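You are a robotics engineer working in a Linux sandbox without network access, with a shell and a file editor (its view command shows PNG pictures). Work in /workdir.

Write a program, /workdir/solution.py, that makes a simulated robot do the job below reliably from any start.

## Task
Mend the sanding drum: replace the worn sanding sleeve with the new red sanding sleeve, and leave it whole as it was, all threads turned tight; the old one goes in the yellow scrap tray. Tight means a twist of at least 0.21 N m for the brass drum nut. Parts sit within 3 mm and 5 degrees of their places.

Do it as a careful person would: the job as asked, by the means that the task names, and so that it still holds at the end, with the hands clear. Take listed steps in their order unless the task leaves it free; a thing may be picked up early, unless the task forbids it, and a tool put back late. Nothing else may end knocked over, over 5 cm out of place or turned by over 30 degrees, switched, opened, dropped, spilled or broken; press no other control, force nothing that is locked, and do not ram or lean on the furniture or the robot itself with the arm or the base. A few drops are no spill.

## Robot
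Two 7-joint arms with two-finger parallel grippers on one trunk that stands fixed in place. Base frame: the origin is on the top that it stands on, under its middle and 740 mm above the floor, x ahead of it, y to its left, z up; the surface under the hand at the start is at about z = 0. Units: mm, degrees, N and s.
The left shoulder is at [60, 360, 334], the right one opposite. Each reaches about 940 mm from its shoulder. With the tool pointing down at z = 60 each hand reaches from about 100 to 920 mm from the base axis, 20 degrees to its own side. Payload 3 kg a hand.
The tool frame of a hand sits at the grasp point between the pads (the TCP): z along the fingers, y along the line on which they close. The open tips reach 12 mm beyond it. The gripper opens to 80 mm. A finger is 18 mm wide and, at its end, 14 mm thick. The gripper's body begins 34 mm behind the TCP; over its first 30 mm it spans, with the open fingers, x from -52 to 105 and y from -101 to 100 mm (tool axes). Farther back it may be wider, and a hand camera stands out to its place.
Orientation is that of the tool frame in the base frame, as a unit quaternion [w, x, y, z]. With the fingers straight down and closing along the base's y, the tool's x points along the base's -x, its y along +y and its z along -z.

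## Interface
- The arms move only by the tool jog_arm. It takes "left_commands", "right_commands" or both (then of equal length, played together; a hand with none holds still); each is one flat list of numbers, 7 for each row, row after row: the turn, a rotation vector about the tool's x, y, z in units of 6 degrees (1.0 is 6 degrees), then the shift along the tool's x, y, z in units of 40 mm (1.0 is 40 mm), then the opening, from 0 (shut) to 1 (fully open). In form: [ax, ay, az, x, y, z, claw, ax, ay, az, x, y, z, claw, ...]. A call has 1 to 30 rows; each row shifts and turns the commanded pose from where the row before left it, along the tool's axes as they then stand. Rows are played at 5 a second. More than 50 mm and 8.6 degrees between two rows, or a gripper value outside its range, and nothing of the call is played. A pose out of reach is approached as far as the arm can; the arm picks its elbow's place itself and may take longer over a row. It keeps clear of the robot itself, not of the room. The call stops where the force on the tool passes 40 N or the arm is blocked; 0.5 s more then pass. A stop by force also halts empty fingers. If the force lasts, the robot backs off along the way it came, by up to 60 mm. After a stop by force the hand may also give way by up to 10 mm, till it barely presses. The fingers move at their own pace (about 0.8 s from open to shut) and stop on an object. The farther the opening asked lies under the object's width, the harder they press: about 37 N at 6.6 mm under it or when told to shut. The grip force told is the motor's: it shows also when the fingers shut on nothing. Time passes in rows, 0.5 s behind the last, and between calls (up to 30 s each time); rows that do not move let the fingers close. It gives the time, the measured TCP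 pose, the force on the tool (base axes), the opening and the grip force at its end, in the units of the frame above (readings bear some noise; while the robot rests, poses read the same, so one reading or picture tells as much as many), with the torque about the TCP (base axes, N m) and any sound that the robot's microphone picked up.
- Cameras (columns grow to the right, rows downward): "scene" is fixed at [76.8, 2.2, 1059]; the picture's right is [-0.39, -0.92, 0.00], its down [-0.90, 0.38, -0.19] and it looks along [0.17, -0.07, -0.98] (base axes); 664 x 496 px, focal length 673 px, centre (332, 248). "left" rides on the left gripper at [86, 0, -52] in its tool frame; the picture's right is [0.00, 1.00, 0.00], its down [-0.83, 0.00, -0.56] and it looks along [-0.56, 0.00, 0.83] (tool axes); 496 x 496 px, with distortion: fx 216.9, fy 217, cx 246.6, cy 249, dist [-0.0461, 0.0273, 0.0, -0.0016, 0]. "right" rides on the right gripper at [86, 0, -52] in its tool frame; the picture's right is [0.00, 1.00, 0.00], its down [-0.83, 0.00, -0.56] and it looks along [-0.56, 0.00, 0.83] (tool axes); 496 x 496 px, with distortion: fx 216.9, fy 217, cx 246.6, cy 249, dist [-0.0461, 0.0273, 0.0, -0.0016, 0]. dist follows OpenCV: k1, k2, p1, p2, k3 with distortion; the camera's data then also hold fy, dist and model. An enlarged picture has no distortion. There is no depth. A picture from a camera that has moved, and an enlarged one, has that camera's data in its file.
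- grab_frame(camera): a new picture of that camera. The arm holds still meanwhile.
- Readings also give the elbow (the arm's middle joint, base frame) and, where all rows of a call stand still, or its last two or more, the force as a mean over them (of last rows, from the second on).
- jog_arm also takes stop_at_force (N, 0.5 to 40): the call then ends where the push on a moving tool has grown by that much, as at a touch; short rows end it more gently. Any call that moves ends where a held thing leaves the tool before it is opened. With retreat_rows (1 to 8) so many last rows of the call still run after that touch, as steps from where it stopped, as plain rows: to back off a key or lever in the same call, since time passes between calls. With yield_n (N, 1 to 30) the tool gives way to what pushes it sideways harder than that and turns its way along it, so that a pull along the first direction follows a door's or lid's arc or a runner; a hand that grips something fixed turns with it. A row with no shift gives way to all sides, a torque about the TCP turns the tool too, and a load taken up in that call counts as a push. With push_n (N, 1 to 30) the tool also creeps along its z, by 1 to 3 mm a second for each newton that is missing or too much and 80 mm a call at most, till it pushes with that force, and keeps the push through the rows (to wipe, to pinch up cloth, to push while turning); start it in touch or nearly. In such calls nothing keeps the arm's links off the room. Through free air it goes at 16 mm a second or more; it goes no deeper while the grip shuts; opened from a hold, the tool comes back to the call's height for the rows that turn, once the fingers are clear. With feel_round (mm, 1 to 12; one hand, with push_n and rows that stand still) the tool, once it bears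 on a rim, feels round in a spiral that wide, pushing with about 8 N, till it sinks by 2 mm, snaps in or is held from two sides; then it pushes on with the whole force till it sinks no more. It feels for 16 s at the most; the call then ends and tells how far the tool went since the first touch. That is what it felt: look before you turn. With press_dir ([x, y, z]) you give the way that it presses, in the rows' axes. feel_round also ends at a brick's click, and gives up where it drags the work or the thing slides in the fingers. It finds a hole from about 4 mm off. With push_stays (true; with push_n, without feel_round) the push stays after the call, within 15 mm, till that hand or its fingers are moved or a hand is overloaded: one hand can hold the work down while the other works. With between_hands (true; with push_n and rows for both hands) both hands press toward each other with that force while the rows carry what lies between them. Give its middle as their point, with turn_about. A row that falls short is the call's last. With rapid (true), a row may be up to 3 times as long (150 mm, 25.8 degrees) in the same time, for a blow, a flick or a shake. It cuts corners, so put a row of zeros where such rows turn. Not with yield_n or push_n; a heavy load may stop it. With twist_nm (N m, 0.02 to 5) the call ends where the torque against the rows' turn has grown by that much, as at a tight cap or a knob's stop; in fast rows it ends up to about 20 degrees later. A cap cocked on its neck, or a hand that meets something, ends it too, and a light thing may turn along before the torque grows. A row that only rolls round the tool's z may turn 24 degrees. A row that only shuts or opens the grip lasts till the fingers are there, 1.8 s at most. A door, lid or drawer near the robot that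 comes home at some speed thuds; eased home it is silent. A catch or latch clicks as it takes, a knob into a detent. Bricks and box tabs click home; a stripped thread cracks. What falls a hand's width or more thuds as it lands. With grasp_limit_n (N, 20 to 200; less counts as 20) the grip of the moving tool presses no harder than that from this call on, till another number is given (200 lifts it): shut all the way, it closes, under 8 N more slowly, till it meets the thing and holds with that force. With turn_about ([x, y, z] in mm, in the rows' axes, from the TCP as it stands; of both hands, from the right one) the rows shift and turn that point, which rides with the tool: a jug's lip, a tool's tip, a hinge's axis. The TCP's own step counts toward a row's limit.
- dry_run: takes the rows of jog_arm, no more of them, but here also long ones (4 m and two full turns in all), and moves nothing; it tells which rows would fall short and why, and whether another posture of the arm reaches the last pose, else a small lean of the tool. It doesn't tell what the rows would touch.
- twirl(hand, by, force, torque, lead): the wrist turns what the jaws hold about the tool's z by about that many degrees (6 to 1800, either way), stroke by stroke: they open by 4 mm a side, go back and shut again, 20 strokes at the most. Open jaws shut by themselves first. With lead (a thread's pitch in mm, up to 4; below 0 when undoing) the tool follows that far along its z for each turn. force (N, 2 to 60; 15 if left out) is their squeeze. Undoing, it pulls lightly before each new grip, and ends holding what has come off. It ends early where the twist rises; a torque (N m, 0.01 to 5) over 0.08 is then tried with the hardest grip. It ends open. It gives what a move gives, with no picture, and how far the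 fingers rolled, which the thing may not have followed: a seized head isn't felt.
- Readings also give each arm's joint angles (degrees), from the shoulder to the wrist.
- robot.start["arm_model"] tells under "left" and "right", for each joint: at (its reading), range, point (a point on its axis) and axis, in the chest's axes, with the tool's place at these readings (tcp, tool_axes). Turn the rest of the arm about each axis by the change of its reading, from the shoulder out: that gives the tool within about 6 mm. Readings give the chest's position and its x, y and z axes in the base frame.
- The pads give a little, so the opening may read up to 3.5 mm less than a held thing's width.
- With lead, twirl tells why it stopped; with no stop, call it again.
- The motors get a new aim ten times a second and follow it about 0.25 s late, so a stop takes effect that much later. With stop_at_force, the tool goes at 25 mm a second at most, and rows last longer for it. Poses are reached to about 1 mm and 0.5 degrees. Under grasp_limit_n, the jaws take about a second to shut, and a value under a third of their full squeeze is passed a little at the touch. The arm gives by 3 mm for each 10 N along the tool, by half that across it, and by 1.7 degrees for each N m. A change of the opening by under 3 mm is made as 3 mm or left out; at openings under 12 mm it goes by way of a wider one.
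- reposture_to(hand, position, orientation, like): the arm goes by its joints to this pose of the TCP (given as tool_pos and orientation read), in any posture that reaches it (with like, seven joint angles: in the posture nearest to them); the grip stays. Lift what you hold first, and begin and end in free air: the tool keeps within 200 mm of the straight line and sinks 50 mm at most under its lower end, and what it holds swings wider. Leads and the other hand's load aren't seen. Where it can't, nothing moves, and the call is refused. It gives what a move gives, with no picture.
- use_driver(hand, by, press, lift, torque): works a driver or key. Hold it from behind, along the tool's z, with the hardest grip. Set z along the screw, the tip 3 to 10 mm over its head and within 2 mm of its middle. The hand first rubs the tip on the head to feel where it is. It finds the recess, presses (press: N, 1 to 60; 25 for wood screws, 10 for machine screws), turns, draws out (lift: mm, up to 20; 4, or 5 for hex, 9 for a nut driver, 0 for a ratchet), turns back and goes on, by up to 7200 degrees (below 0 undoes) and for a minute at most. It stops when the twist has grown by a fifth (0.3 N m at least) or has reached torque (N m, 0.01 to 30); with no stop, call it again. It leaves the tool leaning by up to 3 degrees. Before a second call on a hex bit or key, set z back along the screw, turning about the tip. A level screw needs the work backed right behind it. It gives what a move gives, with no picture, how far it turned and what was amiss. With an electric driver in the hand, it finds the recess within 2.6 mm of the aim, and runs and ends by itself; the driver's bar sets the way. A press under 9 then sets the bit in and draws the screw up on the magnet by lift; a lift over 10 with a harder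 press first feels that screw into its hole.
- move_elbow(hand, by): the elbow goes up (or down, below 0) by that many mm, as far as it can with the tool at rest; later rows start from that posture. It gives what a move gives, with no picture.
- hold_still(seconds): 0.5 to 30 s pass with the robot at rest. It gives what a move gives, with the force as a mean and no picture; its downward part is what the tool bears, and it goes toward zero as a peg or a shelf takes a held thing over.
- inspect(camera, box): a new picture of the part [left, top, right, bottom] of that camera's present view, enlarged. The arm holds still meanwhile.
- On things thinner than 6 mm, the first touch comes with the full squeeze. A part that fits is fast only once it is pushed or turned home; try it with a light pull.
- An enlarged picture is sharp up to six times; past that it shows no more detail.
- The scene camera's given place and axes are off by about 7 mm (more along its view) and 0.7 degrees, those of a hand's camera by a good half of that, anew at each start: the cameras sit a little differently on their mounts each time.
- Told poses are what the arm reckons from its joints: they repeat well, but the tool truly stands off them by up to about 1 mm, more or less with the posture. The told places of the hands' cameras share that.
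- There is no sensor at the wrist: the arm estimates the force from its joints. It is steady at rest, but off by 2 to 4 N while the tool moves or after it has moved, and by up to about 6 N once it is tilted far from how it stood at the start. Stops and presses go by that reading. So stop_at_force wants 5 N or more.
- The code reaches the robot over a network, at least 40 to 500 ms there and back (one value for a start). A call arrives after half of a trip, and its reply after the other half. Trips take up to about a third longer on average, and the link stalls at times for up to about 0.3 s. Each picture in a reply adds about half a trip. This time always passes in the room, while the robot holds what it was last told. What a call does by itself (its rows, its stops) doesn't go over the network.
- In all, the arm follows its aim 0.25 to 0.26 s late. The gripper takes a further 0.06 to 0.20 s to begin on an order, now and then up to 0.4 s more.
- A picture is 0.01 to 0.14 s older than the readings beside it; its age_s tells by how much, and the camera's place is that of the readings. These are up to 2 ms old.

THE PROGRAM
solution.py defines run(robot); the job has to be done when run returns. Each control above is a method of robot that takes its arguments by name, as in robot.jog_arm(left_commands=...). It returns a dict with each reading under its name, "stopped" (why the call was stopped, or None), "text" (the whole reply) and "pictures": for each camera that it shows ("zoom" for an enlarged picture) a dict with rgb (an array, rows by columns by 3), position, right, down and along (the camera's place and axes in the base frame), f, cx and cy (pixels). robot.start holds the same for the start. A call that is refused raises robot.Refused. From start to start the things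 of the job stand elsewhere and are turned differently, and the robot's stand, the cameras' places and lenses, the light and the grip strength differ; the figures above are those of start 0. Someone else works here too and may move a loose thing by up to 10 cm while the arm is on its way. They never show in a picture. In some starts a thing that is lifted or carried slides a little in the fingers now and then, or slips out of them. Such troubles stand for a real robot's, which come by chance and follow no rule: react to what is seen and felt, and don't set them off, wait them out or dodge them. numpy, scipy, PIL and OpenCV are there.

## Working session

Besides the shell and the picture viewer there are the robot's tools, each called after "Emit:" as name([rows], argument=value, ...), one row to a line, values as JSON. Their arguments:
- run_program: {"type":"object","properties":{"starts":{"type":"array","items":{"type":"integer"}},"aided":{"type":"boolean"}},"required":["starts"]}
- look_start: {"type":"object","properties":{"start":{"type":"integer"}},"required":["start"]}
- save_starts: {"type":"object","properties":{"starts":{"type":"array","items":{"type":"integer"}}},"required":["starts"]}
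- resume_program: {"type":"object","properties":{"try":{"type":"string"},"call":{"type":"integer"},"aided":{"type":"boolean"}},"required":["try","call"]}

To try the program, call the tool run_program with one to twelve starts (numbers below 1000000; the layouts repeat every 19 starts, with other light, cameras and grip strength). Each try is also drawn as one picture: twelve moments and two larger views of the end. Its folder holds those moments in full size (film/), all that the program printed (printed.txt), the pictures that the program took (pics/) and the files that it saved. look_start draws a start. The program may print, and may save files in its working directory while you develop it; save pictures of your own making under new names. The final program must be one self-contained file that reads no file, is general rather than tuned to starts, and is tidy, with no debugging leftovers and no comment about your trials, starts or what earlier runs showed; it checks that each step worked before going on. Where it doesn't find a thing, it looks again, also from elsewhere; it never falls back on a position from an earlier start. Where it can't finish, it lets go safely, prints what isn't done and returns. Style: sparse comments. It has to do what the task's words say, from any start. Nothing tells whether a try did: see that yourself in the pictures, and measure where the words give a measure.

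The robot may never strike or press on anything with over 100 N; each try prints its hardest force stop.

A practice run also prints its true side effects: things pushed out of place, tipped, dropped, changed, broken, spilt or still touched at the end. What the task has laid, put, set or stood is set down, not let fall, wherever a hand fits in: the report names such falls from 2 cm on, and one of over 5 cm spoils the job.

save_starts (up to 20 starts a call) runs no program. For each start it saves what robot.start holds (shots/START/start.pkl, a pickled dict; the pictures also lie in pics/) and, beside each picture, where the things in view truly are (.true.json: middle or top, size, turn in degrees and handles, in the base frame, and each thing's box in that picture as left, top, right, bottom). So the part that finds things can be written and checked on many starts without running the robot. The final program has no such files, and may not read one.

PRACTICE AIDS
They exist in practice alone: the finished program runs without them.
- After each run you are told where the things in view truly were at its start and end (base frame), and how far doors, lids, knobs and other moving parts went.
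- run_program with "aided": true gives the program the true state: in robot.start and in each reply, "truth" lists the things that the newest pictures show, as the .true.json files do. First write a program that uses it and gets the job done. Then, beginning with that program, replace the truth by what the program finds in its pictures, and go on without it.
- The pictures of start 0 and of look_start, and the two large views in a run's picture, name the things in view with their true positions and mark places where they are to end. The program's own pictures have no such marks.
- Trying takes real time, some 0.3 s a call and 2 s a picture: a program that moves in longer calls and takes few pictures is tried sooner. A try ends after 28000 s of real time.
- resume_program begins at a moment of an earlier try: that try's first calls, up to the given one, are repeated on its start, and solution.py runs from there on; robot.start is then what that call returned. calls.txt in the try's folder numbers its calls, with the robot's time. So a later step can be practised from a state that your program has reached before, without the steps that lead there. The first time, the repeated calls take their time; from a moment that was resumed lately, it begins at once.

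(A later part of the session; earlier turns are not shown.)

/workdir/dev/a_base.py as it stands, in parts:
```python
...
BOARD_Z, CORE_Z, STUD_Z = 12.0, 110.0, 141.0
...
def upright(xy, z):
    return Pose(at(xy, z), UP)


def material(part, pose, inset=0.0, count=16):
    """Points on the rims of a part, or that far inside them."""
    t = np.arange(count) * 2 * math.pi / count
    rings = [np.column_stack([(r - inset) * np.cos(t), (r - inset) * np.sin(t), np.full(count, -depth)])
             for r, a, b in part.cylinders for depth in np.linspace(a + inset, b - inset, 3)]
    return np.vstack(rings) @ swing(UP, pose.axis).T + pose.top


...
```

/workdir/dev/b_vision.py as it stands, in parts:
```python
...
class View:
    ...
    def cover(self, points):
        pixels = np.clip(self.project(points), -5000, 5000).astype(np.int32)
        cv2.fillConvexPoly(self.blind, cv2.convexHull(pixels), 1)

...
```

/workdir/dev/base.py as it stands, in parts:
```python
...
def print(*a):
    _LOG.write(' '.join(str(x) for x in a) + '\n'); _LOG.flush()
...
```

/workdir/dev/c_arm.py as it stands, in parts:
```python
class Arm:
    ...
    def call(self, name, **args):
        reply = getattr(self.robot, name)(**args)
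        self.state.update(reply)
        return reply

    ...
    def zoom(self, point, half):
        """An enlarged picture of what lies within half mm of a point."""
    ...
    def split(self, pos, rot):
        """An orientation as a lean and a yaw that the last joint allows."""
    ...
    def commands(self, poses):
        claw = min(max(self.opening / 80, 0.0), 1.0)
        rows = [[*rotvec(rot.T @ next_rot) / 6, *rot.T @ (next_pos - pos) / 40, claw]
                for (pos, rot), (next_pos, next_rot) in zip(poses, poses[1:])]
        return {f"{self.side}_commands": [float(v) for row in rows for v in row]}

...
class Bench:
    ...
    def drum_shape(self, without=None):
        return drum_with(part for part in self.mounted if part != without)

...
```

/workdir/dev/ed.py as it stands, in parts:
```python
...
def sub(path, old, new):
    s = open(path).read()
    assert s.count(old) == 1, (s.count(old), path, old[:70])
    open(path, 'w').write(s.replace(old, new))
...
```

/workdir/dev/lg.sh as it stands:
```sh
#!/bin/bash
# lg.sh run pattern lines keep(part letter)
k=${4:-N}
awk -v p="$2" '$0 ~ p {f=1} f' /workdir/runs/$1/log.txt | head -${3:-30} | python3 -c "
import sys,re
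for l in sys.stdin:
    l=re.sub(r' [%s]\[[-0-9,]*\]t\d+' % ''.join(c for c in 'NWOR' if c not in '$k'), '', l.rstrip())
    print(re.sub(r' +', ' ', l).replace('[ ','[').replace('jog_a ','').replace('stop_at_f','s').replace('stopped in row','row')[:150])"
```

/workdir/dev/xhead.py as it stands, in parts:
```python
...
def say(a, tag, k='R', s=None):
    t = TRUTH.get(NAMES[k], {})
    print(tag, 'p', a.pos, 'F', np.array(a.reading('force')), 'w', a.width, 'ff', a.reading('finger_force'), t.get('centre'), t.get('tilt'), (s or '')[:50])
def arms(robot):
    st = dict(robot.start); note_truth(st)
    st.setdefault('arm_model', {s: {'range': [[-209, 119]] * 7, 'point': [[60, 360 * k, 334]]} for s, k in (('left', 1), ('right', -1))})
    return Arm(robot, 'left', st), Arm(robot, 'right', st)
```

```bash
cd /workdir; sed -n 1,330p dev/d_job.py
```

```text
SURE, CERTAIN = 0.62, 0.78  # shares of an outline from which a fit is believed, and ends a search
STANDOFF = 45.0


@dataclass
class Grasp:
    rot: np.ndarray
    axis: np.ndarray  # of the gripped end of the part, in the tool frame
    depth: float
    width: float
    opening: float

    def on(self, part, pose):
        planned = self.rot @ self.axis
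        end = pose if pose.axis @ planned > 0 else pose.reversed(part)
        return end.top - end.axis * self.depth, swing(planned, end.axis) @ self.rot


class Worker:
    """Moves the arms about the bench and finds things on it."""

    def __init__(self, robot):
        state = dict(robot.start)
        self.arms = [Arm(robot, side, state) for side in ("left", "right")]
        self.bench = Bench()
        self.last_seen = {}

    def other(self, arm):
        return self.arms[arm is self.arms[0]]

    def handiest(self, place):
        return sorted(self.arms, key=lambda arm: abs(arm.reach(place) - 490))

    def route(self, arm, pos, rot, then=()):
        """A way over the things on the bench that the arm can follow, or None. Loads are carried low."""
        bench, (start, start_rot) = self.bench, arm.aim
        carried = np.vstack([HAND_BODY, *finger_boxes(80)] + ([material(arm.part, arm.held)] if arm.part else []))

        def raised(p, r, low):
            points = carried @ r.T + p
            need = ((bench.passing_height(points) if low else PASSING_Z) - points[:, 2]).max()
            return p + UP * (need if low else max(need, 0)), r

        def clear(p, r):
            load_gap = bench.gap(material(arm.part, arm.held.moved(p, r)), arm.part) if arm.part else math.inf
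            return load_gap > 5 and bench.hand_gap(p, r, arm.width, arm.part) > -8

        hub = np.array([310.0, 0, 230])
        detours = [], [(start, down(arm.easy_yaw(start)))], [(hub, start_rot), (hub, rot)]
        for low, detour in product((True, False) if arm.part else (False,), detours):
            spacing = (25, 7.5) if low else (90, 15)
            way = [raised(p, r, low) for p, r in arm.between([arm.aim, *detour, (pos, rot)], *spacing)]
            if not bench.mapped or all(clear(*pose) for pose in [*way[1::2], (pos, rot)]):
                if arm.can_follow([*way[:-1:len(way) // 8 + 1], way[-1], (pos, rot), *then]):
                    return [*way, (pos, rot)]
        return None

    def travel(self, arm, route, slack=4):
        if not route:
            raise Trouble(f"the {arm.side} arm has no way to where it is needed")
        poses = arm.between([arm.aim, *route], 30 if arm.part else 45, 7.5)
        for stretch in np.array_split(range(1, len(poses)), len(poses) // 12 + 1):
            if arm.follow([poses[i] for i in stretch], 48, 8) or not arm.raise_elbow():
                raise Trouble(f"the {arm.side} arm was held up on its way")
        if not arm.is_at(*route[-1], slack):
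            raise Trouble(f"the {arm.side} arm fell short")

    def go(self, arm, pos, rot):
        self.rest(self.other(arm))
        self.travel(arm, self.route(arm, pos, rot))

    def hover(self, arm, place, z):
        self.rest(self.other(arm))
        routes = (self.route(arm, at(place, z), down(arm.easy_yaw(place) + spin)) for spin in (0, 45, -45, 90, -90))
        self.travel(arm, next(filter(None, routes), None))

    def rest(self, arm):
        pos, rot = np.array([470.0, 360 * arm.sign, 400]), down(0)
        if arm.is_at(pos, rot):
            return
        try:
            self.travel(arm, self.route(arm, pos, rot))
        except Slipped:
            raise
        except Trouble:
            arm.move(at(arm.pos, max(arm.pos[2], 280)), step=10, stop_at_force=15)
            arm.reposture(pos, rot)

    def tour(self, arms, near=None):
        """Wide pictures from one viewpoint after another."""
        stops = []
        if near is not None:
            pos = at((np.clip(near[0], 240, 360), near[1]), 300)
            stops += [(arms[0], pos, arms[0].easy_yaw(pos) + offset) for offset in (0, 100, -100)]
        stops += [(arm, (260, 35 + 165 * arm.sign, 400), 0) for arm in arms]
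        stops += [(arm, (310, -60 * arm.sign, 380), -90 * arm.sign) for arm in arms]
        stops += [(arm, (380, 170 * arm.sign, 400), -170 * arm.sign) for arm in arms]
        for arm, pos, yaw in stops:
            self.rest(self.other(arm))
            route = self.route(arm, np.array(pos, float), down(yaw))
            if route:
                self.travel(arm, route, slack=40)
                yield arm, arm.wide()

    def survey(self):
        bench, views = self.bench, []
        for arm, view in self.tour(self.arms):
            views.append(view)
            bench.board = find_board(views)
            bench.tray = bench.tray or find_tray(view)
            if bench.drum is None:
                self.spot_drum(arm, view)
            if len(views) > 1 and bench.board and bench.tray and bench.drum is not None:
                for part in (RED, BLUE):
                    if part not in bench.loose:
                        self.note_best(part, self.spot(arm, view, part))
                if RED in bench.loose and BLUE in bench.loose:
                    break
        if RED not in bench.loose:
            raise Trouble("the board, the drum, the tray or the red sleeve is not to be seen")
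        bench.leaflet = find_leaflet(views, bench.board)
        bench.vice_yaw = vice_yaw(views, bench.drum)

    def spot_drum(self, arm, view):
        shape = self.bench.drum_shape()
        for place in candidates(shape, view, [upright((0, 0), STUD_Z)], 5):
            close = arm.zoom(place, 75)
            seen = search(shape, close, along_sight(upright(place, STUD_Z), close, (-10, 0, 10)), 20, "xyz")
            if seen.share > SURE and abs(seen.pose.top[2] - STUD_Z) < 20:
                self.bench.drum = seen.pose.top[:2]
                return True
        return False

    def spot(self, arm, view, part):
        """Looks closely at the likely places in a wide picture, however the part may lie there."""
        bench, sightings, examined = self.bench, [], []

        def examine(place, floors, span):
            close = arm.zoom(place, part.radius + span + 22)
            guesses = []
            for axis in axes_for(part, 15 if part.reversible else 20):
                for floor in floors:
                    height = resting(part, place, axis, floor).middle(part)[2]
                    guesses.append(resting(part, close.on_plane(close.project(place), height), axis, floor))
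            seen = search(part, close, guesses, span, tries=10)
            if seen.share > SURE and bench.could_hold(part, seen.pose):
                seen.pose = self.settle(part, seen.pose, close, 12)
                sightings.append(seen)
            return any(s.share > CERTAIN for s in sightings)

        def places():
            for axes in ([UP], axes_for(part, 30)):
                for place in candidates(part, view, [resting(part, (0, 0), axis, 10) for axis in axes], 3):
                    if all(distance(place[:2], other[:2]) > 15 for other in examined):
                        examined.append(place)
                        yield place, (10, 40), 18
                if bench.mapped and axes[-1] is UP:
                    yield at(bench.drum, 125), (60, 90, 111, 130), 35

        any(examine(*place) for place in places())
        return sightings

    def note(self, part, pose):
        self.bench.loose[part] = pose.reversed(part) if part.reversible and pose.tilt > 90 else pose
        self.last_seen[part] = pose.top

    def note_best(self, part, sightings):
        if sightings:
            self.note(part, max(sightings, key=lambda s: s.share).pose)

    def find(self, part):
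        near, sightings = self.last_seen[part], []
        self.bench.loose.pop(part, None)
        for arm, view in self.tour(self.handiest(near), near):
            sightings += self.spot(arm, view, part)
            if any(s.share > CERTAIN for s in sightings):
                break
        if not sightings:
            raise Trouble(f"the {part.name} is not to be found")
        self.note_best(part, sightings)

    def settle(self, part, pose, view, slack):
        """A part that seems to stand within slack mm of the floor is taken to stand on it."""
        floor = self.bench.floor(pose.top)
        if min(pose.tilt, 180 - pose.tilt) > 3 + slack / 4 or abs(lowest(part, pose) - floor) > slack:
            return pose
        middle = view.on_plane(view.project(pose.middle(part)), floor + part.height / 2)
        return fit(part, resting(part, middle, UP * np.sign(pose.axis[2]), floor), view, "xy", (2, 1, 0.6))

    def look(self, arm, part, pose):
        """Measures a loose part near where it is expected; None if it is not there."""
        view = arm.zoom(pose.middle(part), part.radius + 28)
        seen = search(part, view, along_sight(pose, view, (-8, 0, 8)), 14)
        if seen.share < SURE:
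            return None
        pose = self.settle(part, seen.pose, view, 4)
        self.note(part, pose)
        return pose

    def look_at_drum(self, arm):
        """Measures the drum anew; False if it had been moved."""
        bench = self.bench
        before = bench.drum
        view = arm.zoom(at(before, 105), 65)
        if arm.part:
            view.cover(material(arm.part, arm.load))
        seen = search(bench.drum_shape(), view, [upright(before, STUD_Z)], 12, "xy")
        unmoved = distance(before, seen.pose.top[:2]) < 3
        if seen.share > (0.4 if unmoved else SURE):
            bench.drum = seen.pose.top[:2]
            return unmoved
        for looker, view in self.tour([arm], before):
            if self.spot_drum(looker, view):
                bench.vice_yaw = vice_yaw([view], bench.drum)
                return False
        raise Trouble("the drum is not to be found")

    def look_at_tray(self, arm):
        for _ in range(4):
            before = self.bench.tray
            self.hover(arm, before.middle, 140 if arm.part else 200)
            tray = find_tray(arm.wide()) or next(filter(None, (find_tray(view) for _, view in self.tour([arm]))), None)
            if not tray:
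                break
            self.bench.tray = tray
            if distance(tray.middle, before.middle) < 12:
                return
        raise Trouble("the tray is not to be found")

    def calibrate(self, arm):
        """Finds how the hand's camera really sits, from views round the drum."""
        shape, sightings = self.bench.drum_shape(), []
        for offset, aside, z in ((0, 70, 215), (-90, 0, 185), (90, 0, 185), (90, -30, 270)):
            for _ in range(3):
                drum = self.bench.drum
                rot = down(arm.easy_yaw(drum) + offset)
                self.go(arm, at(drum, z) - aside * rot[:, 0], rot)
                view = arm.zoom(at(drum, 105), 75)
                seen = search(shape, view, along_sight(upright(drum, STUD_Z), view, (-14, -7, 0, 7, 14)), 25, "xyz")
                if seen.share > SURE:
                    sightings.append((view, seen.pose))
                    break
                sightings.clear()
                any(self.spot_drum(arm, wide) for _, wide in self.tour([arm], drum))
        if len(sightings) < 4:
            return False
        arm.mount, self.bench.drum = calibrate(arm.mount, shape, sightings)
        return all(judge(shape, upright(self.bench.drum, STUD_Z), view).share > SURE for view, _ in sightings)


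class Mender(Worker):
    """Picks parts up, puts them where they belong and checks that they got there."""

    def grasps(self, arm, part, pose, inverted, pitch):
        """Grasps at this pitch to the part's axis, each with its room, the best first."""
        found = []
        for end in (pose, pose.reversed(part)) if part.reversible else (pose.reversed(part) if inverted else pose,):
            width = 2 * (part.radius if inverted else part.cylinders[0][0])
            depth = part.height - 13.5 if inverted else part.grip_depth
            depth += 7 * math.sin(math.radians(pitch)) ** 2 * part.reversible
            frame = turn([0, 0, math.degrees(math.atan2(end.axis[1], end.axis[0]))]) @ turn([0, end.tilt, 0])
            for spin, lean in product(range(0, 360, 15), {pitch, -pitch}):
                rot = frame @ down(spin) @ turn([0, lean, 0])
                wrist = arm.wrist_turn(end.top, rot)
                if rot[2, 2] > -0.5 or wrist > 150:
                    continue
                options = []
                for back in (0, 2, 4, 6):
                    pos = end.top - end.axis * (depth - back)
                    if part_gap(np.vstack(finger_boxes(width + 3)) @ rot.T + pos, part, pose) < 0.6:
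                        continue
                    for slack in (22, 10):
                        room = min(self.bench.hand_gap(pos - out * rot[:, 2], rot, width + slack, part)
                                   for out in (0, STANDOFF))
                        cost = wrist / 30 + 2 * back - min(room, 12) - slack / 3
                        options.append((cost, room, Grasp(rot, rot.T @ end.axis, depth - back, width, width + slack)))
                    if options[-1][1] > -99:
                        break
                found += sorted(options, key=lambda o: (o[1] < 1.5, o[0]))[:1]
        return [option[1:] for option in sorted(found, key=lambda o: o[0])]

    def plan_grasp(self, part, pose, arms, blocked):
        ways = [(False, pitch) for pitch in range(0, 91, 15)] + [(True, 0), (True, 15), (True, 30)] * (not part.reversible)
        for (least, most), way, arm in product(((1.5, math.inf), (-8, 1.5)), ways, arms):
            if not 250 < arm.reach(pose.top) < 850:
                continue
            for room, grasp in self.grasps(arm, part, pose, *way):
                if not least <= room < most or any(np.linalg.norm(rotvec(r.T @ grasp.rot)) < 35 for r in blocked):
                    continue
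                pos, rot = grasp.on(part, pose)
                self.rest(self.other(arm))
                route = self.route(arm, pos - STANDOFF * rot[:, 2], rot, [(pos, rot), (pos + 90 * UP, rot)])
                if route:
                    return arm, grasp, route
        raise Trouble(f"no hand can get at the {part.name}")

    def recheck(self, arm, part, pose):
        """The part's pose if it is still about where it was, else None."""
        if part in self.bench.mounted:
            return self.bench.pose(part) if self.look_at_drum(arm) else None
        seen = self.look(arm, part, pose)
        if seen is None:
            del self.bench.loose[part]
        elif distance(seen.middle(part), pose.middle(part)) < 6 and angle(seen.axis, pose.axis) < 8:
            return seen
        return None

    def close_in(self, arm, part, pose, grasp):
        """Takes the open fingers the last stretch to the part; False if something is in the way."""
        pos, rot = grasp.on(part, pose)
        arm.move(pos - 36 * rot[:, 2], rot)
        arm.move(pos, rot, step=4, stop_at_force=8)
        if distance(arm.pos, pos) > 2.5:
            arm.move(pos, rot, step=2, stop_at_force=10)
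        return distance(arm.pos, pos) <= 2.5

    def grip(self, arm, part, pose, grasp):
        """Shuts the fingers; lightly on the new sleeve, which is soft and has to stay nearly round."""
        for opening in (grasp.width - 5, grasp.width - 8) if part is RED else (0, 0):
            arm.jaws(opening, grasp_limit_n=22 if part.reversible else 200)
            if arm.squeeze > 7:
                break
        if arm.squeeze <= 7 or not -7 < arm.width - grasp.width < 3:
            return False
        end = pose.reversed(part) if part.reversible and pose.axis @ arm.rot @ grasp.axis < 0 else pose
        arm.part, arm.held = part, end.seen_from(arm.pos, arm.rot)
        return True

    def take(self, part, prefer=None):
        bench, blocked = self.bench, []
```

```bash
cd /workdir; sed -n 331,900p dev/d_job.py
```

```text
        for _ in range(8):
            if part not in bench.mounted and part not in bench.loose:
                self.find(part)
            pose = bench.pose(part)
            arms = sorted(self.handiest(pose.top), key=lambda a: a is not prefer)
            arm, grasp, route = self.plan_grasp(part, pose, arms, blocked)
            arm.opening = grasp.opening
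            self.travel(arm, route)
            pose = self.recheck(arm, part, pose)
            if pose is None:
                continue
            if not self.close_in(arm, part, pose, grasp):
                blocked.append(grasp.rot)
            elif self.grip(arm, part, pose, grasp):
                bench.loose.pop(part, None)
                return arm
            self.let_go(arm, grasp.opening)
        raise Trouble(f"the {part.name} could not be gripped")

    def let_go(self, arm, opening=None):
        arm.release(opening or arm.width + 16)
        arm.shift(-STANDOFF * arm.aim[1][:, 2], step=15)

    def check_grip(self, arm):
        """Measures how the held part sits in the fingers now."""
        part, pose = arm.part, arm.load
        view = arm.zoom(pose.middle(part) - 5 * UP, part.radius + 24)
        arm.feel_grip()
        if part.reversible:
            view.squash(pose, arm.rot[:, 1], max(0, 1 - (arm.width + arm.squeeze / 20) / (2 * part.radius)))
        guesses = [Pose(pose.top - slide * UP, pose.axis) for slide in (0, 5, 10, 15, -5, -10)]
        guesses += [arm.held.moved(arm.pos, arm.rot @ turn([0, tilt, 0])) for tilt in (-25, -12, 12, 25)]
        seen = search(part, view, guesses, 5, tries=5)
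        held = seen.pose.seen_from(arm.pos, arm.rot)
        between_pads = abs(held.middle(part)[1]) < 5 and part_gap(np.vstack(finger_boxes(arm.width)), part, held) < 3
        if seen.share > 0.5 and between_pads and held.axis @ arm.held.axis > 0:
            arm.held = held

    def lift(self, arm):
        part, bench = arm.part, self.bench
        if part is NUT and distance(arm.load.top[:2], bench.drum) < 10 and arm.load.tilt < 15:
            self.unscrew(arm)
        if part in bench.mounted:
            bench.mounted.remove(part)
        if arm.shift(25 * UP, step=5, stop_at_force=20):
            self.note(part, arm.load)
            self.let_go(arm)
            raise Trouble(f"the {part.name} is caught")

    def unscrew(self, arm):
        for attempt in range(8):
            start = arm.aim[0]
            if attempt or NUT not in self.bench.mounted:
                if not arm.shift(6 * UP, step=1.5, stop_at_force=8):
                    return
                arm.move(start)
            arm.twirl(-1080, 1.0)
            arm.jaws(0, grasp_limit_n=200)
            self.bench.drum = arm.pos[:2]
        self.let_go(arm)
        raise Trouble("the nut does not come off")

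    def placings(self, arm, part, held, rot, spots):
        """Hand poses that set a held part level on one of the spots, the best first."""
        bench, axis = self.bench, rot @ held.axis
        level = UP * np.sign(axis[2]) if abs(axis[2]) > 0.7 else unit(axis * [1, 1, 0])
        rot = swing(axis, level) @ rot
        opening = min(2 * part.cylinders[0][0] + 16, 80)
        drop = (np.vstack([material(part, held), *finger_boxes(opening)]) @ rot[2]).min()
        options = []
        for spot in spots:
            floor = bench.floor(spot)
            room = bench.gap(material(part, resting(part, spot, level, floor), count=8), part)
            if room < 5 or not 250 < arm.reach(spot) < 800:
                continue
            path = np.linspace(at(bench.drum, 60), at(spot, 60), 12)
            drawbacks = sum(part_gap(path, other, pose) < 35 for other, pose in bench.loose.items() if other.reversible)
            drawbacks += 3 * (not 330 < arm.reach(spot) < 700)
            for spin in range(0, 360, 30):
                spun = turn([0, 0, spin]) @ rot
                pos = at(spot - (spun @ held.middle(part))[:2], floor + 0.8 - drop)
                gap, wrist = bench.hand_gap(pos, spun, opening, part), arm.wrist_turn(pos, spun)
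                if gap > 3 and wrist < 140:
                    cost = distance(spot, bench.drum) / 30 + wrist / 60 + 10 * drawbacks - min(gap, room, 25)
                    options.append((cost, spot, pos, spun))
        return sorted(options, key=lambda option: option[0])

    def lower(self, arm, floor):
        """Lowers the hand till it touches; True if the held part is then on the floor."""
        self.check_grip(arm)
        for force in (6, 10):
            points = np.vstack([material(arm.part, arm.held), *finger_boxes(arm.width)])
            air = arm.pos[2] + (points @ arm.rot[2]).min() - floor
            if air < 6 or not arm.shift((4 - air) * UP, step=4, stop_at_force=force):
                arm.shift(-7 * UP, step=1, stop_at_force=force)
            self.check_grip(arm)
            if lowest(arm.part, arm.load) < floor + 5:
                return True
        return False

    def set_down(self, arm, spots):
        part, bench = arm.part, self.bench
        for _ in range(3):
            self.check_grip(arm)
            for _, spot, pos, rot in self.placings(arm, part, arm.held, arm.rot, spots)[:40]:
                route = self.route(arm, pos + 55 * UP, rot, [(pos, rot)])
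                if route:
                    break
            else:
                break
            self.travel(arm, route)
            if self.lower(arm, bench.floor(spot)):
                pose = arm.load
                self.note(part, pose)
                self.let_go(arm)
                if self.look(arm, part, pose) is None:
                    self.find(part)
                return
            arm.shift(55 * UP, step=15)
            spots = [other for other in spots if distance(other, spot) > 20]
        raise Trouble(f"there is no room to set the {part.name} down")

    def board_spots(self):
        board = self.bench.board
        grid = MAP_GRID[::9, ::9].reshape(-1, 2)
        return list(grid[(board.outside(grid) < -38) & (self.bench.tray.outside(grid) > 20)])

    def park(self, arm):
        self.set_down(arm, self.board_spots())

    def scrap(self, arm):
        self.look_at_tray(arm)
        tray = self.bench.tray
        self.set_down(arm, [tray.middle + step for step in ((0, 0), (22, 0), (-22, 0), (0, 22), (0, -22))])
        self.look_at_tray(arm)
        if not self.is_scrapped():
            raise Trouble("the worn sleeve is not in the tray")

    def is_scrapped(self):
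        pose = self.bench.loose.get(WORN)
        return bool(pose) and self.bench.tray.outside(pose.middle(WORN)) < -25 and lowest(WORN, pose) < TRAY_FLOOR_Z + 8

    def over_stud(self, arm, yaw, bottom):
        """The hand's pose that has the held part upright on the drum's axis, its bottom at that height."""
        rot = down(yaw) @ swing(arm.held.axis, -UP)
        return at(self.bench.drum, bottom) - rot @ arm.held.reversed(arm.part).top, rot

    def line_up(self, arm):
        """Brings the held part over the stud; gives the yaw for that."""
        part, bench = arm.part, self.bench
        self.rest(self.other(arm))
        for _ in range(4):
            easy = arm.easy_yaw(bench.drum)
            near = np.clip(arm.split(arm.pos, arm.rot)[1], easy - 60, easy + 60)
            for yaw in near + np.array(sorted(range(-150, 181, 30), key=abs)):
                seat = self.over_stud(arm, yaw, part.seat_z - part.height + 10)
                roomy = bench.hand_gap(*seat, arm.width + 16) > 1 and arm.wrist_turn(*seat) < 140
                route = roomy and self.route(arm, *self.over_stud(arm, yaw, PASSING_Z), [seat])
                if route:
                    break
            else:
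                break
            self.travel(arm, route)
            self.check_grip(arm)
            if self.look_at_drum(arm):
                return yaw
        raise Trouble(f"the {part.name} cannot be brought over the drum")

    def install(self, arm):
        part, bench = arm.part, self.bench
        self.check_grip(arm)
        if arm.held.axis[2] > 0.5:
            arm = self.hand_over(arm)
        entry = CORE_Z if part is RED else STUD_Z
        for miss in ((0, 0), (0, 0), (1, 0), (-1, 0), (0, 1), (0, -1)):
            yaw = self.line_up(arm)
            bench.drum = bench.drum + miss
            arm.move(*self.over_stud(arm, yaw, STUD_Z + 17))
            for force in (7, 14) if part is RED else (7,):
                if not arm.move(*self.over_stud(arm, yaw, entry - 7), step=2, stop_at_force=force):
                    break
            self.check_grip(arm)
            bottom = arm.load.reversed(part).top
            if bottom[2] < entry - 3.5 and distance(bottom[:2], bench.drum) < 4:
                break
            arm.shift(20 * UP, step=5)
        else:
            raise Trouble(f"the {part.name} does not go onto the drum")
        rest = 5 if part is NUT else bottom[2] - (part.seat_z - part.height) + 1
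        while rest > 0 and bench.hand_gap(arm.pos - rest * UP, arm.rot, arm.width + 4) < 2:
            rest -= 1
        arm.shift(-rest * UP, step=3, stop_at_force=15 if part is RED else 8)
        self.let_go(arm, arm.width + 22)
        self.last_seen[part] = at(bench.drum, part.seat_z)
        low, high = (-2, 13) if part is NUT else (-2, 2)
        if not low < self.height_on_drum(arm, part) - part.seat_z < high:
            raise Trouble(f"the {part.name} does not sit in its place")
        if part is NUT:
            self.tighten(arm)
        del bench.loose[part]
        bench.mounted.append(part)

    def height_on_drum(self, arm, part):
        """The height of a part's top if it sits square on the drum's axis."""
        drum = self.bench.drum
        self.hover(arm, drum, 185)
        pose = self.look(arm, part, upright(drum, part.seat_z + 4 * (part is NUT)))
        if pose is None:
            self.bench.loose.pop(part, None)
        return pose.top[2] if pose and distance(pose.top[:2], drum) < 10 and pose.tilt < 5 else math.inf

    def hand_over(self, giver):
        """Turns an upturned part over by passing it to the other hand, palm to palm."""
        taker, part = self.other(giver), giver.part
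        width = 2 * part.cylinders[0][0]
        self.rest(taker)
        for x, yaw, quarter in product((420, 360, 480), (0, 90, -90, 180), (90, -90)):
            facing = turn([-90 * giver.sign, 0, 0]) @ down(yaw)
            place, rot = np.array([x, 0.0, 310]), facing @ swing(giver.held.axis, UP)
            grasp = Grasp(facing @ turn([180, 0, 0]) @ turn([0, 0, quarter]), -UP, part.grip_depth, width, width + 22)
            pos, turned = grasp.on(part, giver.held.moved(place, rot))
            offer = self.route(giver, place, rot)
            fetch = offer and self.route(taker, pos - 2 * STANDOFF * turned[:, 2], turned, [(pos, turned)])
            if fetch:
                break
        else:
            raise Trouble(f"the hands cannot meet to turn the {part.name} over")
        self.travel(giver, offer)
        taker.opening = grasp.opening
        self.travel(taker, fetch)
        self.check_grip(giver)
        taken = self.close_in(taker, part, giver.load, grasp) and self.grip(taker, part, giver.load, grasp)
        leaver = giver if taken else taker
        self.let_go(leaver)
        leaver.shift(-STANDOFF * leaver.aim[1][:, 2])
        self.rest(leaver)
        if not taken:
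            raise Trouble(f"the {part.name} could not be passed to the other hand")
        self.check_grip(taker)
        return taker

    def tighten(self, arm):
        """Runs the nut down lightly and draws it tight only once it is seen to be home."""
        bench, tight = self.bench, False
        grasp = Grasp(arm.aim[1], -UP, NUT.grip_depth, 2 * NUT.radius, 50)
        arm.opening = grasp.opening
        if self.close_in(arm, NUT, Pose(bench.loose[NUT].top, UP), grasp):
            for turns in range(2, 19, 2):
                stiff = "rose to the torque" in arm.twirl(720, SEATING_NM)
                bench.drum = arm.pos[:2]
                if stiff or turns > THREAD_TURNS:
                    pose = self.look(arm, NUT, upright(bench.drum, NUT.seat_z + 2))
                    torque = TIGHTENING_NM * (1 if turns < THREAD_TURNS + 6 else 0.75)
                    home = pose and pose.top[2] < NUT.seat_z + 2.5
                    tight = home and self.wrench(arm, torque) and self.wrench(arm, torque)
                    if tight:
                        break
        self.let_go(arm, grasp.opening)
        if abs(self.height_on_drum(arm, NUT) - NUT.seat_z) > 2.5 or not tight:
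            raise Trouble("the nut did not run home on its thread")

    def wrench(self, arm, torque):
        """A slow quarter turn with the hardest grip; True if the nut withstood that torque."""
        pos = at(self.bench.drum, NUT.seat_z - NUT.grip_depth)
        arm.jaws(46)
        arm.move(pos, down(arm.easy_yaw(pos) + 45))
        arm.jaws(0, grasp_limit_n=200)
        stopped = arm.move(pos, down(arm.easy_yaw(pos) - 44), swivel=3, twist_nm=torque)
        return arm.width > 25 and "torque grew" in (stopped or "")

    def transfer(self, part, put, prefer=None):
        """Takes a part and puts it in its new place, picking it up again if it gets away."""
        troubles = []
        while len(troubles) < 8:
            try:
                arm = self.take(part, prefer)
                self.lift(arm)
                return put(arm)
            except Slipped as slip:
                troubles.append(str(slip))
                self.after_slip()
                if put == self.park and self.lies_aside(part):
                    return None
            except Trouble as trouble:
                troubles.append(str(trouble))
                self.empty_hands()
                if troubles.count(troubles[-1]) > 2:
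                    break
        raise Trouble(troubles[-1])

    def after_slip(self):
        for arm in self.arms:
            if arm.part:
                self.last_seen[arm.part] = arm.pos
                if arm.part in self.bench.mounted:
                    self.bench.mounted.remove(arm.part)
                arm.release(60 + 20 * arm.part.reversible)
                arm.call("hold_still", seconds=2)

    def lies_aside(self, part):
        self.find(part)
        place = self.bench.loose[part].top
        return place[2] < 70 and self.bench.tray.outside(place) > 20

    def empty_hands(self):
        for arm in self.arms:
            try:
                if arm.part:
                    try:
                        self.park(arm)
                    except Slipped:
                        raise
                    except Trouble:
                        self.rest(arm)
                        self.park(arm)
            except Slipped:
                self.after_slip()

    def parker(self, part):
        """The arm that has the best place to put the part aside."""
        held = Pose(np.array([0, 0, -part.grip_depth]), -UP)
        costs = [min([option[0] for option in self.placings(arm, part, held, down(0), self.board_spots())], default=99)
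                 + 4 * (arm.pos[2] > 350) for arm in self.arms]
        return self.arms[int(np.argmin(costs))]

    def prepare(self):
        self.survey()
        for arm in reversed(self.arms):
            if not (self.calibrate(arm) or self.calibrate(arm)):
                raise Trouble(f"the {arm.side} camera gives no steady view of the drum")

    def scrap_worn_sleeve(self):
        self.transfer(WORN, self.scrap, self.handiest(self.bench.tray.middle)[0])

    def review(self):
        """A last look at the tray and the drum."""
        bench = self.bench
        arm = self.handiest(bench.tray.middle)[0]
        self.look_at_tray(arm)
        if self.look(arm, WORN, bench.loose[WORN]) is None:
            self.find(WORN)
        if not self.is_scrapped():
            self.scrap_worn_sleeve()
        if not any(self.spot_drum(looker, view) for looker, view in self.tour(self.handiest(bench.drum), bench.drum)):
            raise Trouble("the drum does not look whole")

    def steps(self):
        return [("find the parts", self.prepare),
                ("take the nut off", lambda: self.transfer(NUT, self.park, self.parker(NUT))),
                ("take the washer off", lambda: self.transfer(WASHER, self.park, self.parker(WASHER))),
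                ("put the worn sleeve in the tray", self.scrap_worn_sleeve),
                ("fit the red sleeve", lambda: self.transfer(RED, self.install)),
                ("fit the washer", lambda: self.transfer(WASHER, self.install)),
                ("fit and tighten the nut", lambda: self.transfer(NUT, self.install)),
                ("check the work", self.review)]

    def withdraw(self):
        """Lets go of anything still held, where it is borne, and takes the hands clear."""
        for arm in self.arms:
            with suppress(Trouble, arm.robot.Refused):
                if arm.part:
                    arm.move(at(arm.pos, 0), step=2, stop_at_force=6)
                    self.let_go(arm)
            arm.part = None
            with suppress(Trouble, arm.robot.Refused):
                self.rest(arm)


def run(robot):
    mender = Mender(robot)
    steps = mender.steps()
    try:
        while steps:
            steps[0][1]()
            steps.pop(0)
        print("The drum has its red sleeve, the nut is tight and the worn sleeve is in the tray.")
    except (Trouble, robot.Refused) as trouble:
        print(f"Stopped: {trouble}. Not done: {', '.join(name for name, _ in steps)}.")
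        with suppress(Trouble, robot.Refused):
            mender.empty_hands()
    mender.withdraw()
```

```bash
cd /workdir; cat dev/hook2.py dev/hook_drop.py dev/xhead.py dev/ed.py dev/sm.sh; ls; cat dev/e15.py
```

```text
import pickle, time, traceback, sys
np.set_printoptions(precision=1, suppress=True, linewidth=200)
_LOG = open('log.txt', 'w')
DATA, TRUTH, CUR = [], {}, {'depth': 0}
NAMES = {'nut': 'brass drum nut', 'washer': 'drum washer', 'worn sleeve': 'worn sanding sleeve', 'red sleeve': 'new red sanding sleeve', 'blue sleeve': 'blue sanding sleeve'}
def log(*a):
    _LOG.write(' '.join(str(np.round(x, 1) + 0) if isinstance(x, np.ndarray) else f'{x:.2f}' if isinstance(x, float) else str(x) for x in a) + '\n'); _LOG.flush()
def note_truth(r):
    for x in r.get('truth') or []:
        if 'centre' in x: TRUTH[x['name']] = x
def brief():
    return ' '.join(f"{k}{[int(v) for v in TRUTH[n]['centre']]}t{TRUTH[n]['tilt']}".replace(' ', '') for k, n in zip('NWOR', NAMES.values()) if n in TRUTH)
_call = Arm.call
def call(self, name, **args):
    r = _call(self, name, **args)
    note_truth(r); CUR['n'] = CUR.get('n', 0) + 1
    extra = {k: v for k, v in args.items() if 'commands' not in k and k != 'hand'}
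    hard = [l for l in r['text'].split('\n') if l.startswith('stops so far')]
    if hard and hard != CUR.get('hard'): CUR['hard'] = hard; log('  HARD', hard[0])
    lines = [l for l in r['text'].split('\n') if l and not l.startswith(('left', 'right', 'chest', 'time', 'stops so far', 'strokes', 'head pan', 'hardest press'))]
    if name == 'inspect':
        pic = dict(r['pictures']['zoom'])
        pic['rgb'] = cv2.imencode('.jpg', pic['rgb'], [cv2.IMWRITE_JPEG_QUALITY, 97])[1]
        tag = '<'.join(f.name for f in traceback.extract_stack()[-2:-7:-1] if f.name not in ('picture', 'wrapped', 'call', '<genexpr>'))
        DATA.append(dict(side=self.side, pos=self.pos, rot=self.rot, pic=pic, truth=dict(TRUTH), width=self.width, tag=tag, eye=self.mount and (self.mount.eye, self.mount.axes)))
    else:
        log(f"  @{self.state['time']:.0f}", self.side[0], name[:5], *[f'{k[:9]}={v}' for k, v in extra.items()], 'p', self.pos, 'F', np.array(self.reading('force')), 'w', self.width, 'ff', self.reading('finger_force'), 'E' + ','.join(str(int(v)) for v in self.reading('elbow')), brief(), '|'.join(lines).replace('the force on the tool changed by as much as was asked for', 'touch')[:90 if name != 'twirl' else 300])
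    return r
Arm.call = call
_follow = Arm.follow
def follow(self, poses, *a, **o):
    s = _follow(self, poses, *a, **o)
    if not s: CUR.setdefault('land', []).append(self.pos - poses[-1][0])
    return s
Arm.follow = follow
_can = Arm.can_follow
def can_follow(self, poses):
    ok = _can(self, poses); CUR['dry'] = CUR.get('dry', 0) + 1
    return ok
Arm.can_follow = can_follow
_search = search
def search(part, view, guesses, span, free='xyzab', tries=4):
    s = _search(part, view, guesses, span, free, tries)
    t = TRUTH.get(NAMES.get(part.name))
    err = ['err', s.pose.middle(part) - t['centre'], 'truetilt', t['tilt']] if t else []
    DATA[-1].setdefault('fits', []).append((part.name, part.cylinders, part.bores, s.pose.top, s.pose.axis, s.share, [(g.top, g.axis) for g in guesses], span, free, tries))
    log('  S', len(DATA) - 1, traceback.extract_stack()[-2].name, part.name, 'share', float(s.share), 'top', s.pose.top, 'tilt', round(s.pose.tilt, 1), *err)
    return s
def trace(name):
    f = getattr(Mender, name)
    def wrapped(self, *a, **k):
        log('>', name, *[getattr(x, 'name', getattr(x, 'side', '')) for x in a[:2]], 'n', CUR.get('n'), 'dry', CUR.get('dry'))
        try: r = f(self, *a, **k)
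        except Exception as e:
            if not getattr(e, 'told', 0): log('!', name, type(e).__name__, e); e.told = 1
            raise
        if name == 'calibrate': log('  CAL', r, a[0].mount.eye, self.bench.drum, brief())
        if name == 'plan_grasp': log('  PLAN', r[0].side, 'lean/yaw', *r[0].split(r[2][-1][0], r[1].rot), 'axis', r[1].axis, 'depth', float(r[1].depth), 'open', r[1].opening, 'route', len(r[2]))
        return r
    setattr(Mender, name, wrapped)
for _n in ('survey', 'calibrate', 'transfer', 'find', 'plan_grasp', 'lift', 'set_down', 'install', 'line_up', 'hand_over', 'tighten', 'after_slip', 'look_at_tray'): trace(_n)
_run = run
def run(robot):
    note_truth(robot.start)
    try: _run(robot)
    except Exception:
        log('! CRASH', traceback.format_exc()); print(traceback.format_exc()[-600:])
    finally:
        log('LAND', np.std(CUR.get('land', [[0, 0, 0]]), 0) * 10, 'x0.1mm; cpu', time.process_time(), 'pics', len(DATA))
        pickle.dump(DATA, open('data.pkl', 'wb'))


import random
RNG = random.Random()
DROPS = {}
_travel = Worker.travel
def travel(self, arm, route, **k0):
    part = arm.part
    caller = [f.name for f in traceback.extract_stack()]
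    phase = 'park' if 'park' in caller else 'on'
    key = part and (part.name, phase)
    if part and route and key not in DROPS and 'hand_over' not in caller and len(DROPS) < DROP_MAX and RNG.random() < DROP_P.get(part.name, 0):
        poses = arm.between([arm.aim, *route], 30, 7.5)
        if len(poses) > 3:
            DROPS[key] = 1
            k = RNG.randrange(1, len(poses) - 1)
            if k > 6: arm.follow(poses[1:k - 4], 31); poses = [arm.aim] + poses[k - 4:]; k = 5
            rows = np.reshape(arm.commands(poses[:k + 4])[arm.side + '_commands'], (-1, 7))
            rows[k - 1:, 6] = min(1, (arm.width + 14) / 80)
            log('  DROP', part.name, 'at', poses[k][0].round())
            arm.call('jog_arm', **{arm.side + '_commands': [float(v) for v in rows.ravel()]})
            arm.aim = arm.pos, arm.rot
            arm.jaws(arm.opening); arm.feel_grip()
    return _travel(self, arm, route, **k0)
Worker.travel = travel
_run2 = run
def run(robot):
    RNG.seed(str(robot.start['left_tool_pos']) + str(robot.start['left_force']) + DROP_SEED)
    _run2(robot)
np.set_printoptions(precision=1, suppress=True, linewidth=200)
TRUTH = {}
NAMES = {'N': 'brass drum nut', 'W': 'drum washer', 'O': 'worn sanding sleeve', 'R': 'new red sanding sleeve'}
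def note_truth(r):
    for x in r.get('truth') or []:
        if 'centre' in x: TRUTH[x['name']] = x
def T(k): return np.array(TRUTH[NAMES[k]]['centre'], float)
_call = Arm.call
def call(self, name, **args):
    r = _call(self, name, **args); note_truth(r); return r
Arm.call = call
def say(a, tag, k='R', s=None):
    t = TRUTH.get(NAMES[k], {})
    print(tag, 'p', a.pos, 'F', np.array(a.reading('force')), 'w', a.width, 'ff', a.reading('finger_force'), t.get('centre'), t.get('tilt'), (s or '')[:50])
def arms(robot):
    st = dict(robot.start); note_truth(st)
    st.setdefault('arm_model', {s: {'range': [[-209, 119]] * 7, 'point': [[60, 360 * k, 334]]} for s, k in (('left', 1), ('right', -1))})
    return Arm(robot, 'left', st), Arm(robot, 'right', st)
A, B, C, D = ['/workdir/dev/' + n for n in ('a_base.py', 'b_vision.py', 'c_arm.py', 'd_job.py')]
def sub(path, old, new):
    s = open(path).read()
    assert s.count(old) == 1, (s.count(old), path, old[:70])
    open(path, 'w').write(s.replace(old, new))
def swap(path, start, end, new):
    s = open(path).read()
    assert s.count(start) == 1, (s.count(start), start)
    i = s.index(start); j = s.index(end, i + 1) if end else len(s)
    open(path, 'w').write(s[:i] + new + s[j:])
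#!/bin/bash
# summary of runs: sm.sh 016
for r in /workdir/runs/$1_start*; do echo "== $(basename $r): $(tail -2 $r/printed.txt | sed "s/The drum has.*/OK/" | cut -c1-90 | paste -sd" ")"; grep -E "^!|^> (find|hand_over)|HARD|DROP" $r/log.txt | cut -c1-${2:-90} | awk '{printf "%s; ", $0} END {print ""}' | sed -e 's/ n [0-9]* dry [0-9]*//g' -e 's/  */ /g' | cut -c1-${3:-700}; done
dev
pics
runs
shots
solution.py
start0
def run(robot):
    L, R = arms(robot)
    def tell(tag):
        print(tag, 'R p', R.pos, 'elbow', np.array(R.reading('elbow')), 'q', np.array(R.reading('joint angles')).round())
    tell('start'); print('L', np.array(L.reading('elbow')), np.array(L.reading('joint angles')).round())
    pos, rot = np.array([470., -360, 400]), down(0)
    poses = R.between([R.aim, (pos, rot)], 45, 7.5)
    for k in range(1, len(poses), 2):
        r = R.call('jog_arm', **R.commands(poses[k - 1:k + 2])); tell(k)
        if 'leant' in r['text'] or r['stopped']:
            print([l for l in r['text'].split('\n') if not l.startswith(('left', 'right_', 'chest'))]); break
    r = R.call('move_elbow', hand='right', by=200); tell('raised'); print([l for l in r['text'].split('\n') if not l.startswith(('left', 'right_', 'chest'))])
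    robot.grab_frame(camera='scene')
```

```bash
cd /workdir; cat > /tmp/p.py <<'EOF'
exec(open('/workdir/dev/ed.py').read())
sub(D, """            close = arm.zoom(place, part.radius + span + 22)
            guesses = []
""", """            close = arm.zoom(place, part.radius + span + 22)
            if bench.mapped and max(floors) < CORE_Z:
                close.cover(material(bench.drum_shape(), upright(bench.drum, STUD_Z)))
            guesses = []
""")
EOF
python3 /tmp/p.py
cat > dev/e16.py <<'EOF'
def run(robot):
    L, R = arms(robot)
    a = L
    a.opening = 0
    say(a, 'start', 'W')
    r = a.call('jog_arm', **a.commands([a.aim] * 5), push_n=8, feel_round=3)
    print([l for l in r['text'].split('\n') if not l.startswith(('left', 'right', 'chest'))])
    a.call('grab_frame', camera='left')
    say(a, 'felt', 'W')
EOF
cat dev/a_base.py dev/b_vision.py dev/c_arm.py dev/xhead.py dev/e16.py > solution.py; sed -n 185,196p runs/026_start24/calls.txt | cut -c1-200; dev/lg.sh 026_start24 "install" 60 W | cut -c1-170 | tail -90
```

```text
185 520.2 s dry_run
186 522.6 s jog_arm
187 524.9 s jog_arm
188 525.4 s inspect
189 526.4 s inspect
190 527.9 s jog_arm
191 531.3 s jog_arm
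192 531.8 s inspect
193 534.1 s jog_arm
194 534.7 s dry_run
195 536.3 s jog_arm
196 536.8 s inspect
> install left n 113 dry 25
 S 30 check_grip red sleeve share 0.85 top [272.3 -181.3 87.1] tilt 0.60 err [-0.5 -0.1 0.1] truetilt 0
> line_up left n 114 dry 25
 @440 l p [272.2 -141.2 124.4] F [1.2 -1.3 2. ] w 51.00 ff 13.50 E201,229,597 W[366,-56,18]t0
 DROP red sleeve at [272. -48. 152.]
 @442 l p [271. -16.5 204.4] F [1.2 -1.9 1. ] w 64.80 ff 0.00 E37,303,654 W[366,-56,18]t0
 @444 l p [271.8 -17.3 204.5] F [1.3 -1. 2. ] w 48.90 ff 0.10 E39,303,655 W[366,-56,18]t0
! line_up Slipped the red sleeve slipped out of the fingers
> after_slip n 117 dry 26
 @446 l p [271.8 -17.3 204.5] F [1.3 -1. 2. ] w 79.90 ff 0.00 E39,303,655 W[366,-56,18]t0
 @449 l hold_ seconds=2 p [271.8 -17.3 204.5] F [1.3 -0.9 1.9] w 79.90 ff 0.00 E39,303,655 W[366,-56,18]t0
> find red sleeve n 119 dry 26
 @452 l p [271.6 -18.2 300.1] F [-0.4 -0.6 0.9] w 79.90 ff 0.10 E-28,324,645 W[366,-56,18]t0
 S 32 examine red sleeve share 0.81 top [273.2 -65.6 38.1] tilt 90.60 err [-0.5 -0.6 -0.6] truetilt 90
> plan_grasp red sleeve n 122 dry 27
 PLAN left lean/yaw [44.3 2.3 0. ] -87.09 axis [-0.7 0. -0.7] depth 6.50 open 76.00 route 7
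 @457 l p [275.1 -92.3 180.2] F [-0.2 -1. 1.3] w 75.90 ff 0.00 E217,234,591 W[366,-56,18]t0
 @460 l p [277.9 -141.6 71.2] F [-0.5 -0.1 2.6] w 75.90 ff 0.00 E247,124,460 W[366,-56,18]t0
 S 33 look red sleeve share 0.92 top [276. -115. 38.8] tilt 91.10 err [-0.2 0. 0.2] truetilt 90
 @462 l p [277.8 -134. 64.6] F [-0.8 -1. 0.5] w 75.90 ff 0.10 E248,123,457 W[366,-56,18]t0
 @465 l s=8 p [276.5 -107.8 39. ] F [1.4 -1.7 0.5] w 75.90 ff 0.20 E256,132,461 W[366,-56,18]t0
 @467 l grasp_lim=22 p [276. -108. 38.7] F [0.5 -0.6 1.9] w 50.50 ff 13.30 E257,131,458 W[366,-56,18]t0
> lift left n 128 dry 28
 @469 l s=20 p [276.4 -108.5 64.5] F [0.2 -0.9 0.4] w 50.50 ff 11.90 E253,137,474 W[366,-56,18]t0
> install left n 129 dry 28
 S 34 check_grip red sleeve share 0.99 top [276.7 -114.6 64.7] tilt 89.80 err [-0.3 0.4 0.6] truetilt 90
> line_up left n 130 dry 28
 @473 l p [273.8 -44.6 158. ] F [2.2 -0.1 1.5] w 50.50 ff 12.70 E160,286,636 W[366,-56,18]t0
 @476 l p [270.6 44.1 207.2] F [1.9 1.3 0.9] w 50.50 ff 11.80 E-15,355,651 W[366,-56,18]t0
 S 35 check_grip red sleeve share 1.00 top [270.7 43.6 213. ] tilt 0.60 err [0.5 -0.2 0. ] truetilt 1
 S 36 look_at_drum drum share 0.61 top [271.5 43.9 141. ] tilt 0.00
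 @479 l p [271.6 44.1 201.9] F [1.9 1.7 1.5] w 50.50 ff 12.20 E-9,351,653 W[366,-56,18]t0
 @486 l s=7 p [271. 44.5 151.4] F [2. 0.4 0.2] w 52.40 ff 20.80 E50,316,658 W[366,-56,18]t0 row 28 (left hand): the force on the tool changed by as mu
 @487 l s=14 p [272. 44.7 147.4] F [-1.1 1.1 2.9] w 52.70 ff 22.00 E56,314,656 W[366,-56,18]t0
 S 37 check_grip red sleeve share 0.98 top [271.9 45.2 153.6] tilt 1.10 err [-0.1 0.8 0.6] truetilt 0
 @492 l s=15 p [271.9 45. 108. ] F [-0.3 1. 1.5] w 52.70 ff 21.60 E113,293,649 W[366,-56,18]t0
 @494 l p [271.9 44.9 108.1] F [0.3 1.1 1.6] w 74.50 ff 0.00 E113,293,649 W[366,-56,18]t0
 @495 l p [270.5 77. 140.5] F [2.1 1.9 1.4] w 74.50 ff 0.00 E46,321,658 W[366,-56,18]t0
 @498 l p [271.6 60.2 179.4] F [0.8 -0.9 1.6] w 74.50 ff 0.20 E-10,333,652 W[366,-56,18]t0
 @500 l p [271.4 44.2 185.3] F [1.2 0.8 2.5] w 74.50 ff 0.20 E-19,302,645 W[366,-56,18]t0
 S 38 look red sleeve share 0.94 top [272. 44.6 110.1] tilt 0.60 err [0.1 -0.1 0.1] truetilt 0
> transfer washer n 144 dry 30
> plan_grasp washer n 144 dry 30
 PLAN left lean/yaw [0. 0. 0.] -15.00 axis [0. 0. -1.] depth -3.80 open 43.00 route 8
 @505 l p [327.1 -14.4 175.6] F [0.8 1.4 0.6] w 42.40 ff 0.00 E75,268,647 W[366,-56,18]t0
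 @508 l p [366.1 -55.9 72.7] F [0.9 -0.1 2. ] w 42.40 ff 0.10 E55,126,561 W[366,-56,18]t0
 @510 l move_ by=250 p [365.6 -55.7 72.7] F [1.8 0.2 1.1] w 42.40 ff 0.00 E114,161,586 W[366,-56,18]t0
 S 39 look washer share 0.85 top [366.4 -56.3 23.3] tilt 0.20 err [0.4 -0.3 -0.7] truetilt 0
 @512 l p [365.8 -56.7 64.1] F [1.3 0.3 2.2] w 42.40 ff 0.00 E116,155,582 W[366,-56,18]t0
 @515 l s=8 p [365.6 -56.5 27.7] F [-0.1 0.5 1.5] w 42.40 ff 0.10 E91,113,547 W[366,-56,18]t0
 @517 l grasp_lim=200 p [365.5 -56.6 27.7] F [-0.3 0.2 1.5] w 20.00 ff 37.00 E91,113,547 W[366,-57,18]t0
> lift left n 151 dry 31
 @519 l s=20 p [366. -56.8 53.3] F [1.4 0.2 0.6] w 20.00 ff 36.70 E82,128,561 W[366,-57,44]t0
> install left n 152 dry 31
 S 40 check_grip washer share 0.91 top [366.2 -57. 49.6] tilt 0.40 err [0.2 0. 0.6] truetilt 0
> line_up left n 153 dry 31
 @523 l p [324.6 -11.5 146.7] F [0.3 0.1 0.3] w 20.00 ff 37.20 E82,250,640 W[325,-12,137]t0
 @525 l p [271.2 44. 178.5] F [-0.4 0.2 1.2] w 19.70 ff 36.60 E153,408,643 W[271,44,163]t1
 S 41 check_grip washer share 0.88 top [271. 44. 168.9] tilt 1.10 err [-0.1 0. -0.1] truetilt 1
 S 42 look_at_drum drum share 0.83 top [271.8 44.2 141. ] tilt 0.00
```

Emit:
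resume_program(try="026_start24", call=191, aided=true)

```text
start 24: the program ran to its end; ended at 542 s after 2 calls; force stops 0; side effects: drum washer is still touched; picture: runs/027_start24/film.png
truly, at the start (base frame, mm): sanding drum middle [272.0, 34.0, 77.0], turned -87.0 degrees; new red sanding sleeve middle [273.0, -181.0, 37.0], turned -56.0 degrees; drum washer middle [271.0, 45.0, 117.0], turned -87.0 degrees; brass drum nut middle [271.0, 45.0, 131.0], turned -87.0 degrees; worn sanding sleeve middle [271.0, 45.0, 85.0], turned -87.0 degrees; yellow scrap tray top [310.0, 205.0, 16.0], turned -90.0 degrees; sanding drum leaflet middle [563.0, -17.0, 133.0], turned -88.0 degrees; yellow scrap tray middle [310.0, 205.0, 27.0], turned -90.0 degrees
truly, at the end (base frame, mm): sanding drum middle [272.0, 34.0, 77.0], turned -87.0 degrees; new red sanding sleeve middle [272.0, 45.0, 85.0], turned -53.0 degrees; drum washer middle [271.0, 45.0, 117.0], turned -19.0 degrees; brass drum nut middle [445.0, -120.0, 9.0], turned 97.0 degrees; worn sanding sleeve middle [309.0, 205.0, 41.0], turned -51.0 degrees; yellow scrap tray top [310.0, 205.0, 16.0], turned -90.0 degrees; sanding drum board middle [310.0, -20.0, 6.0], turned -90.0 degrees; yellow scrap tray middle [310.0, 205.0, 27.0], turned -90.0 degrees; sanding drum leaflet middle [565.0, -17.0, 133.0], turned -88.0 degrees; blue sanding sleeve middle [350.0, -270.0, 37.0], turned -90.0 degrees
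start p [271.8  44.7 161.8] F [ 0.6 -0.1  0.1] w 19.7 ff 36.4 [272.0, 44.0, 146.0] 0 
['time: 541.2', 'the left tool went since the first touch: [-1.3, 0.8, -0.8]', 'stopped in row 4 (left hand): it sank and bears again, or is held from two sides; the commanded pose is now the measured one']
felt p [270.6  45.2 132.4] F [2.  0.8 2.4] w 19.7 ff 36.8 [271.0, 45.0, 117.0] 0
```

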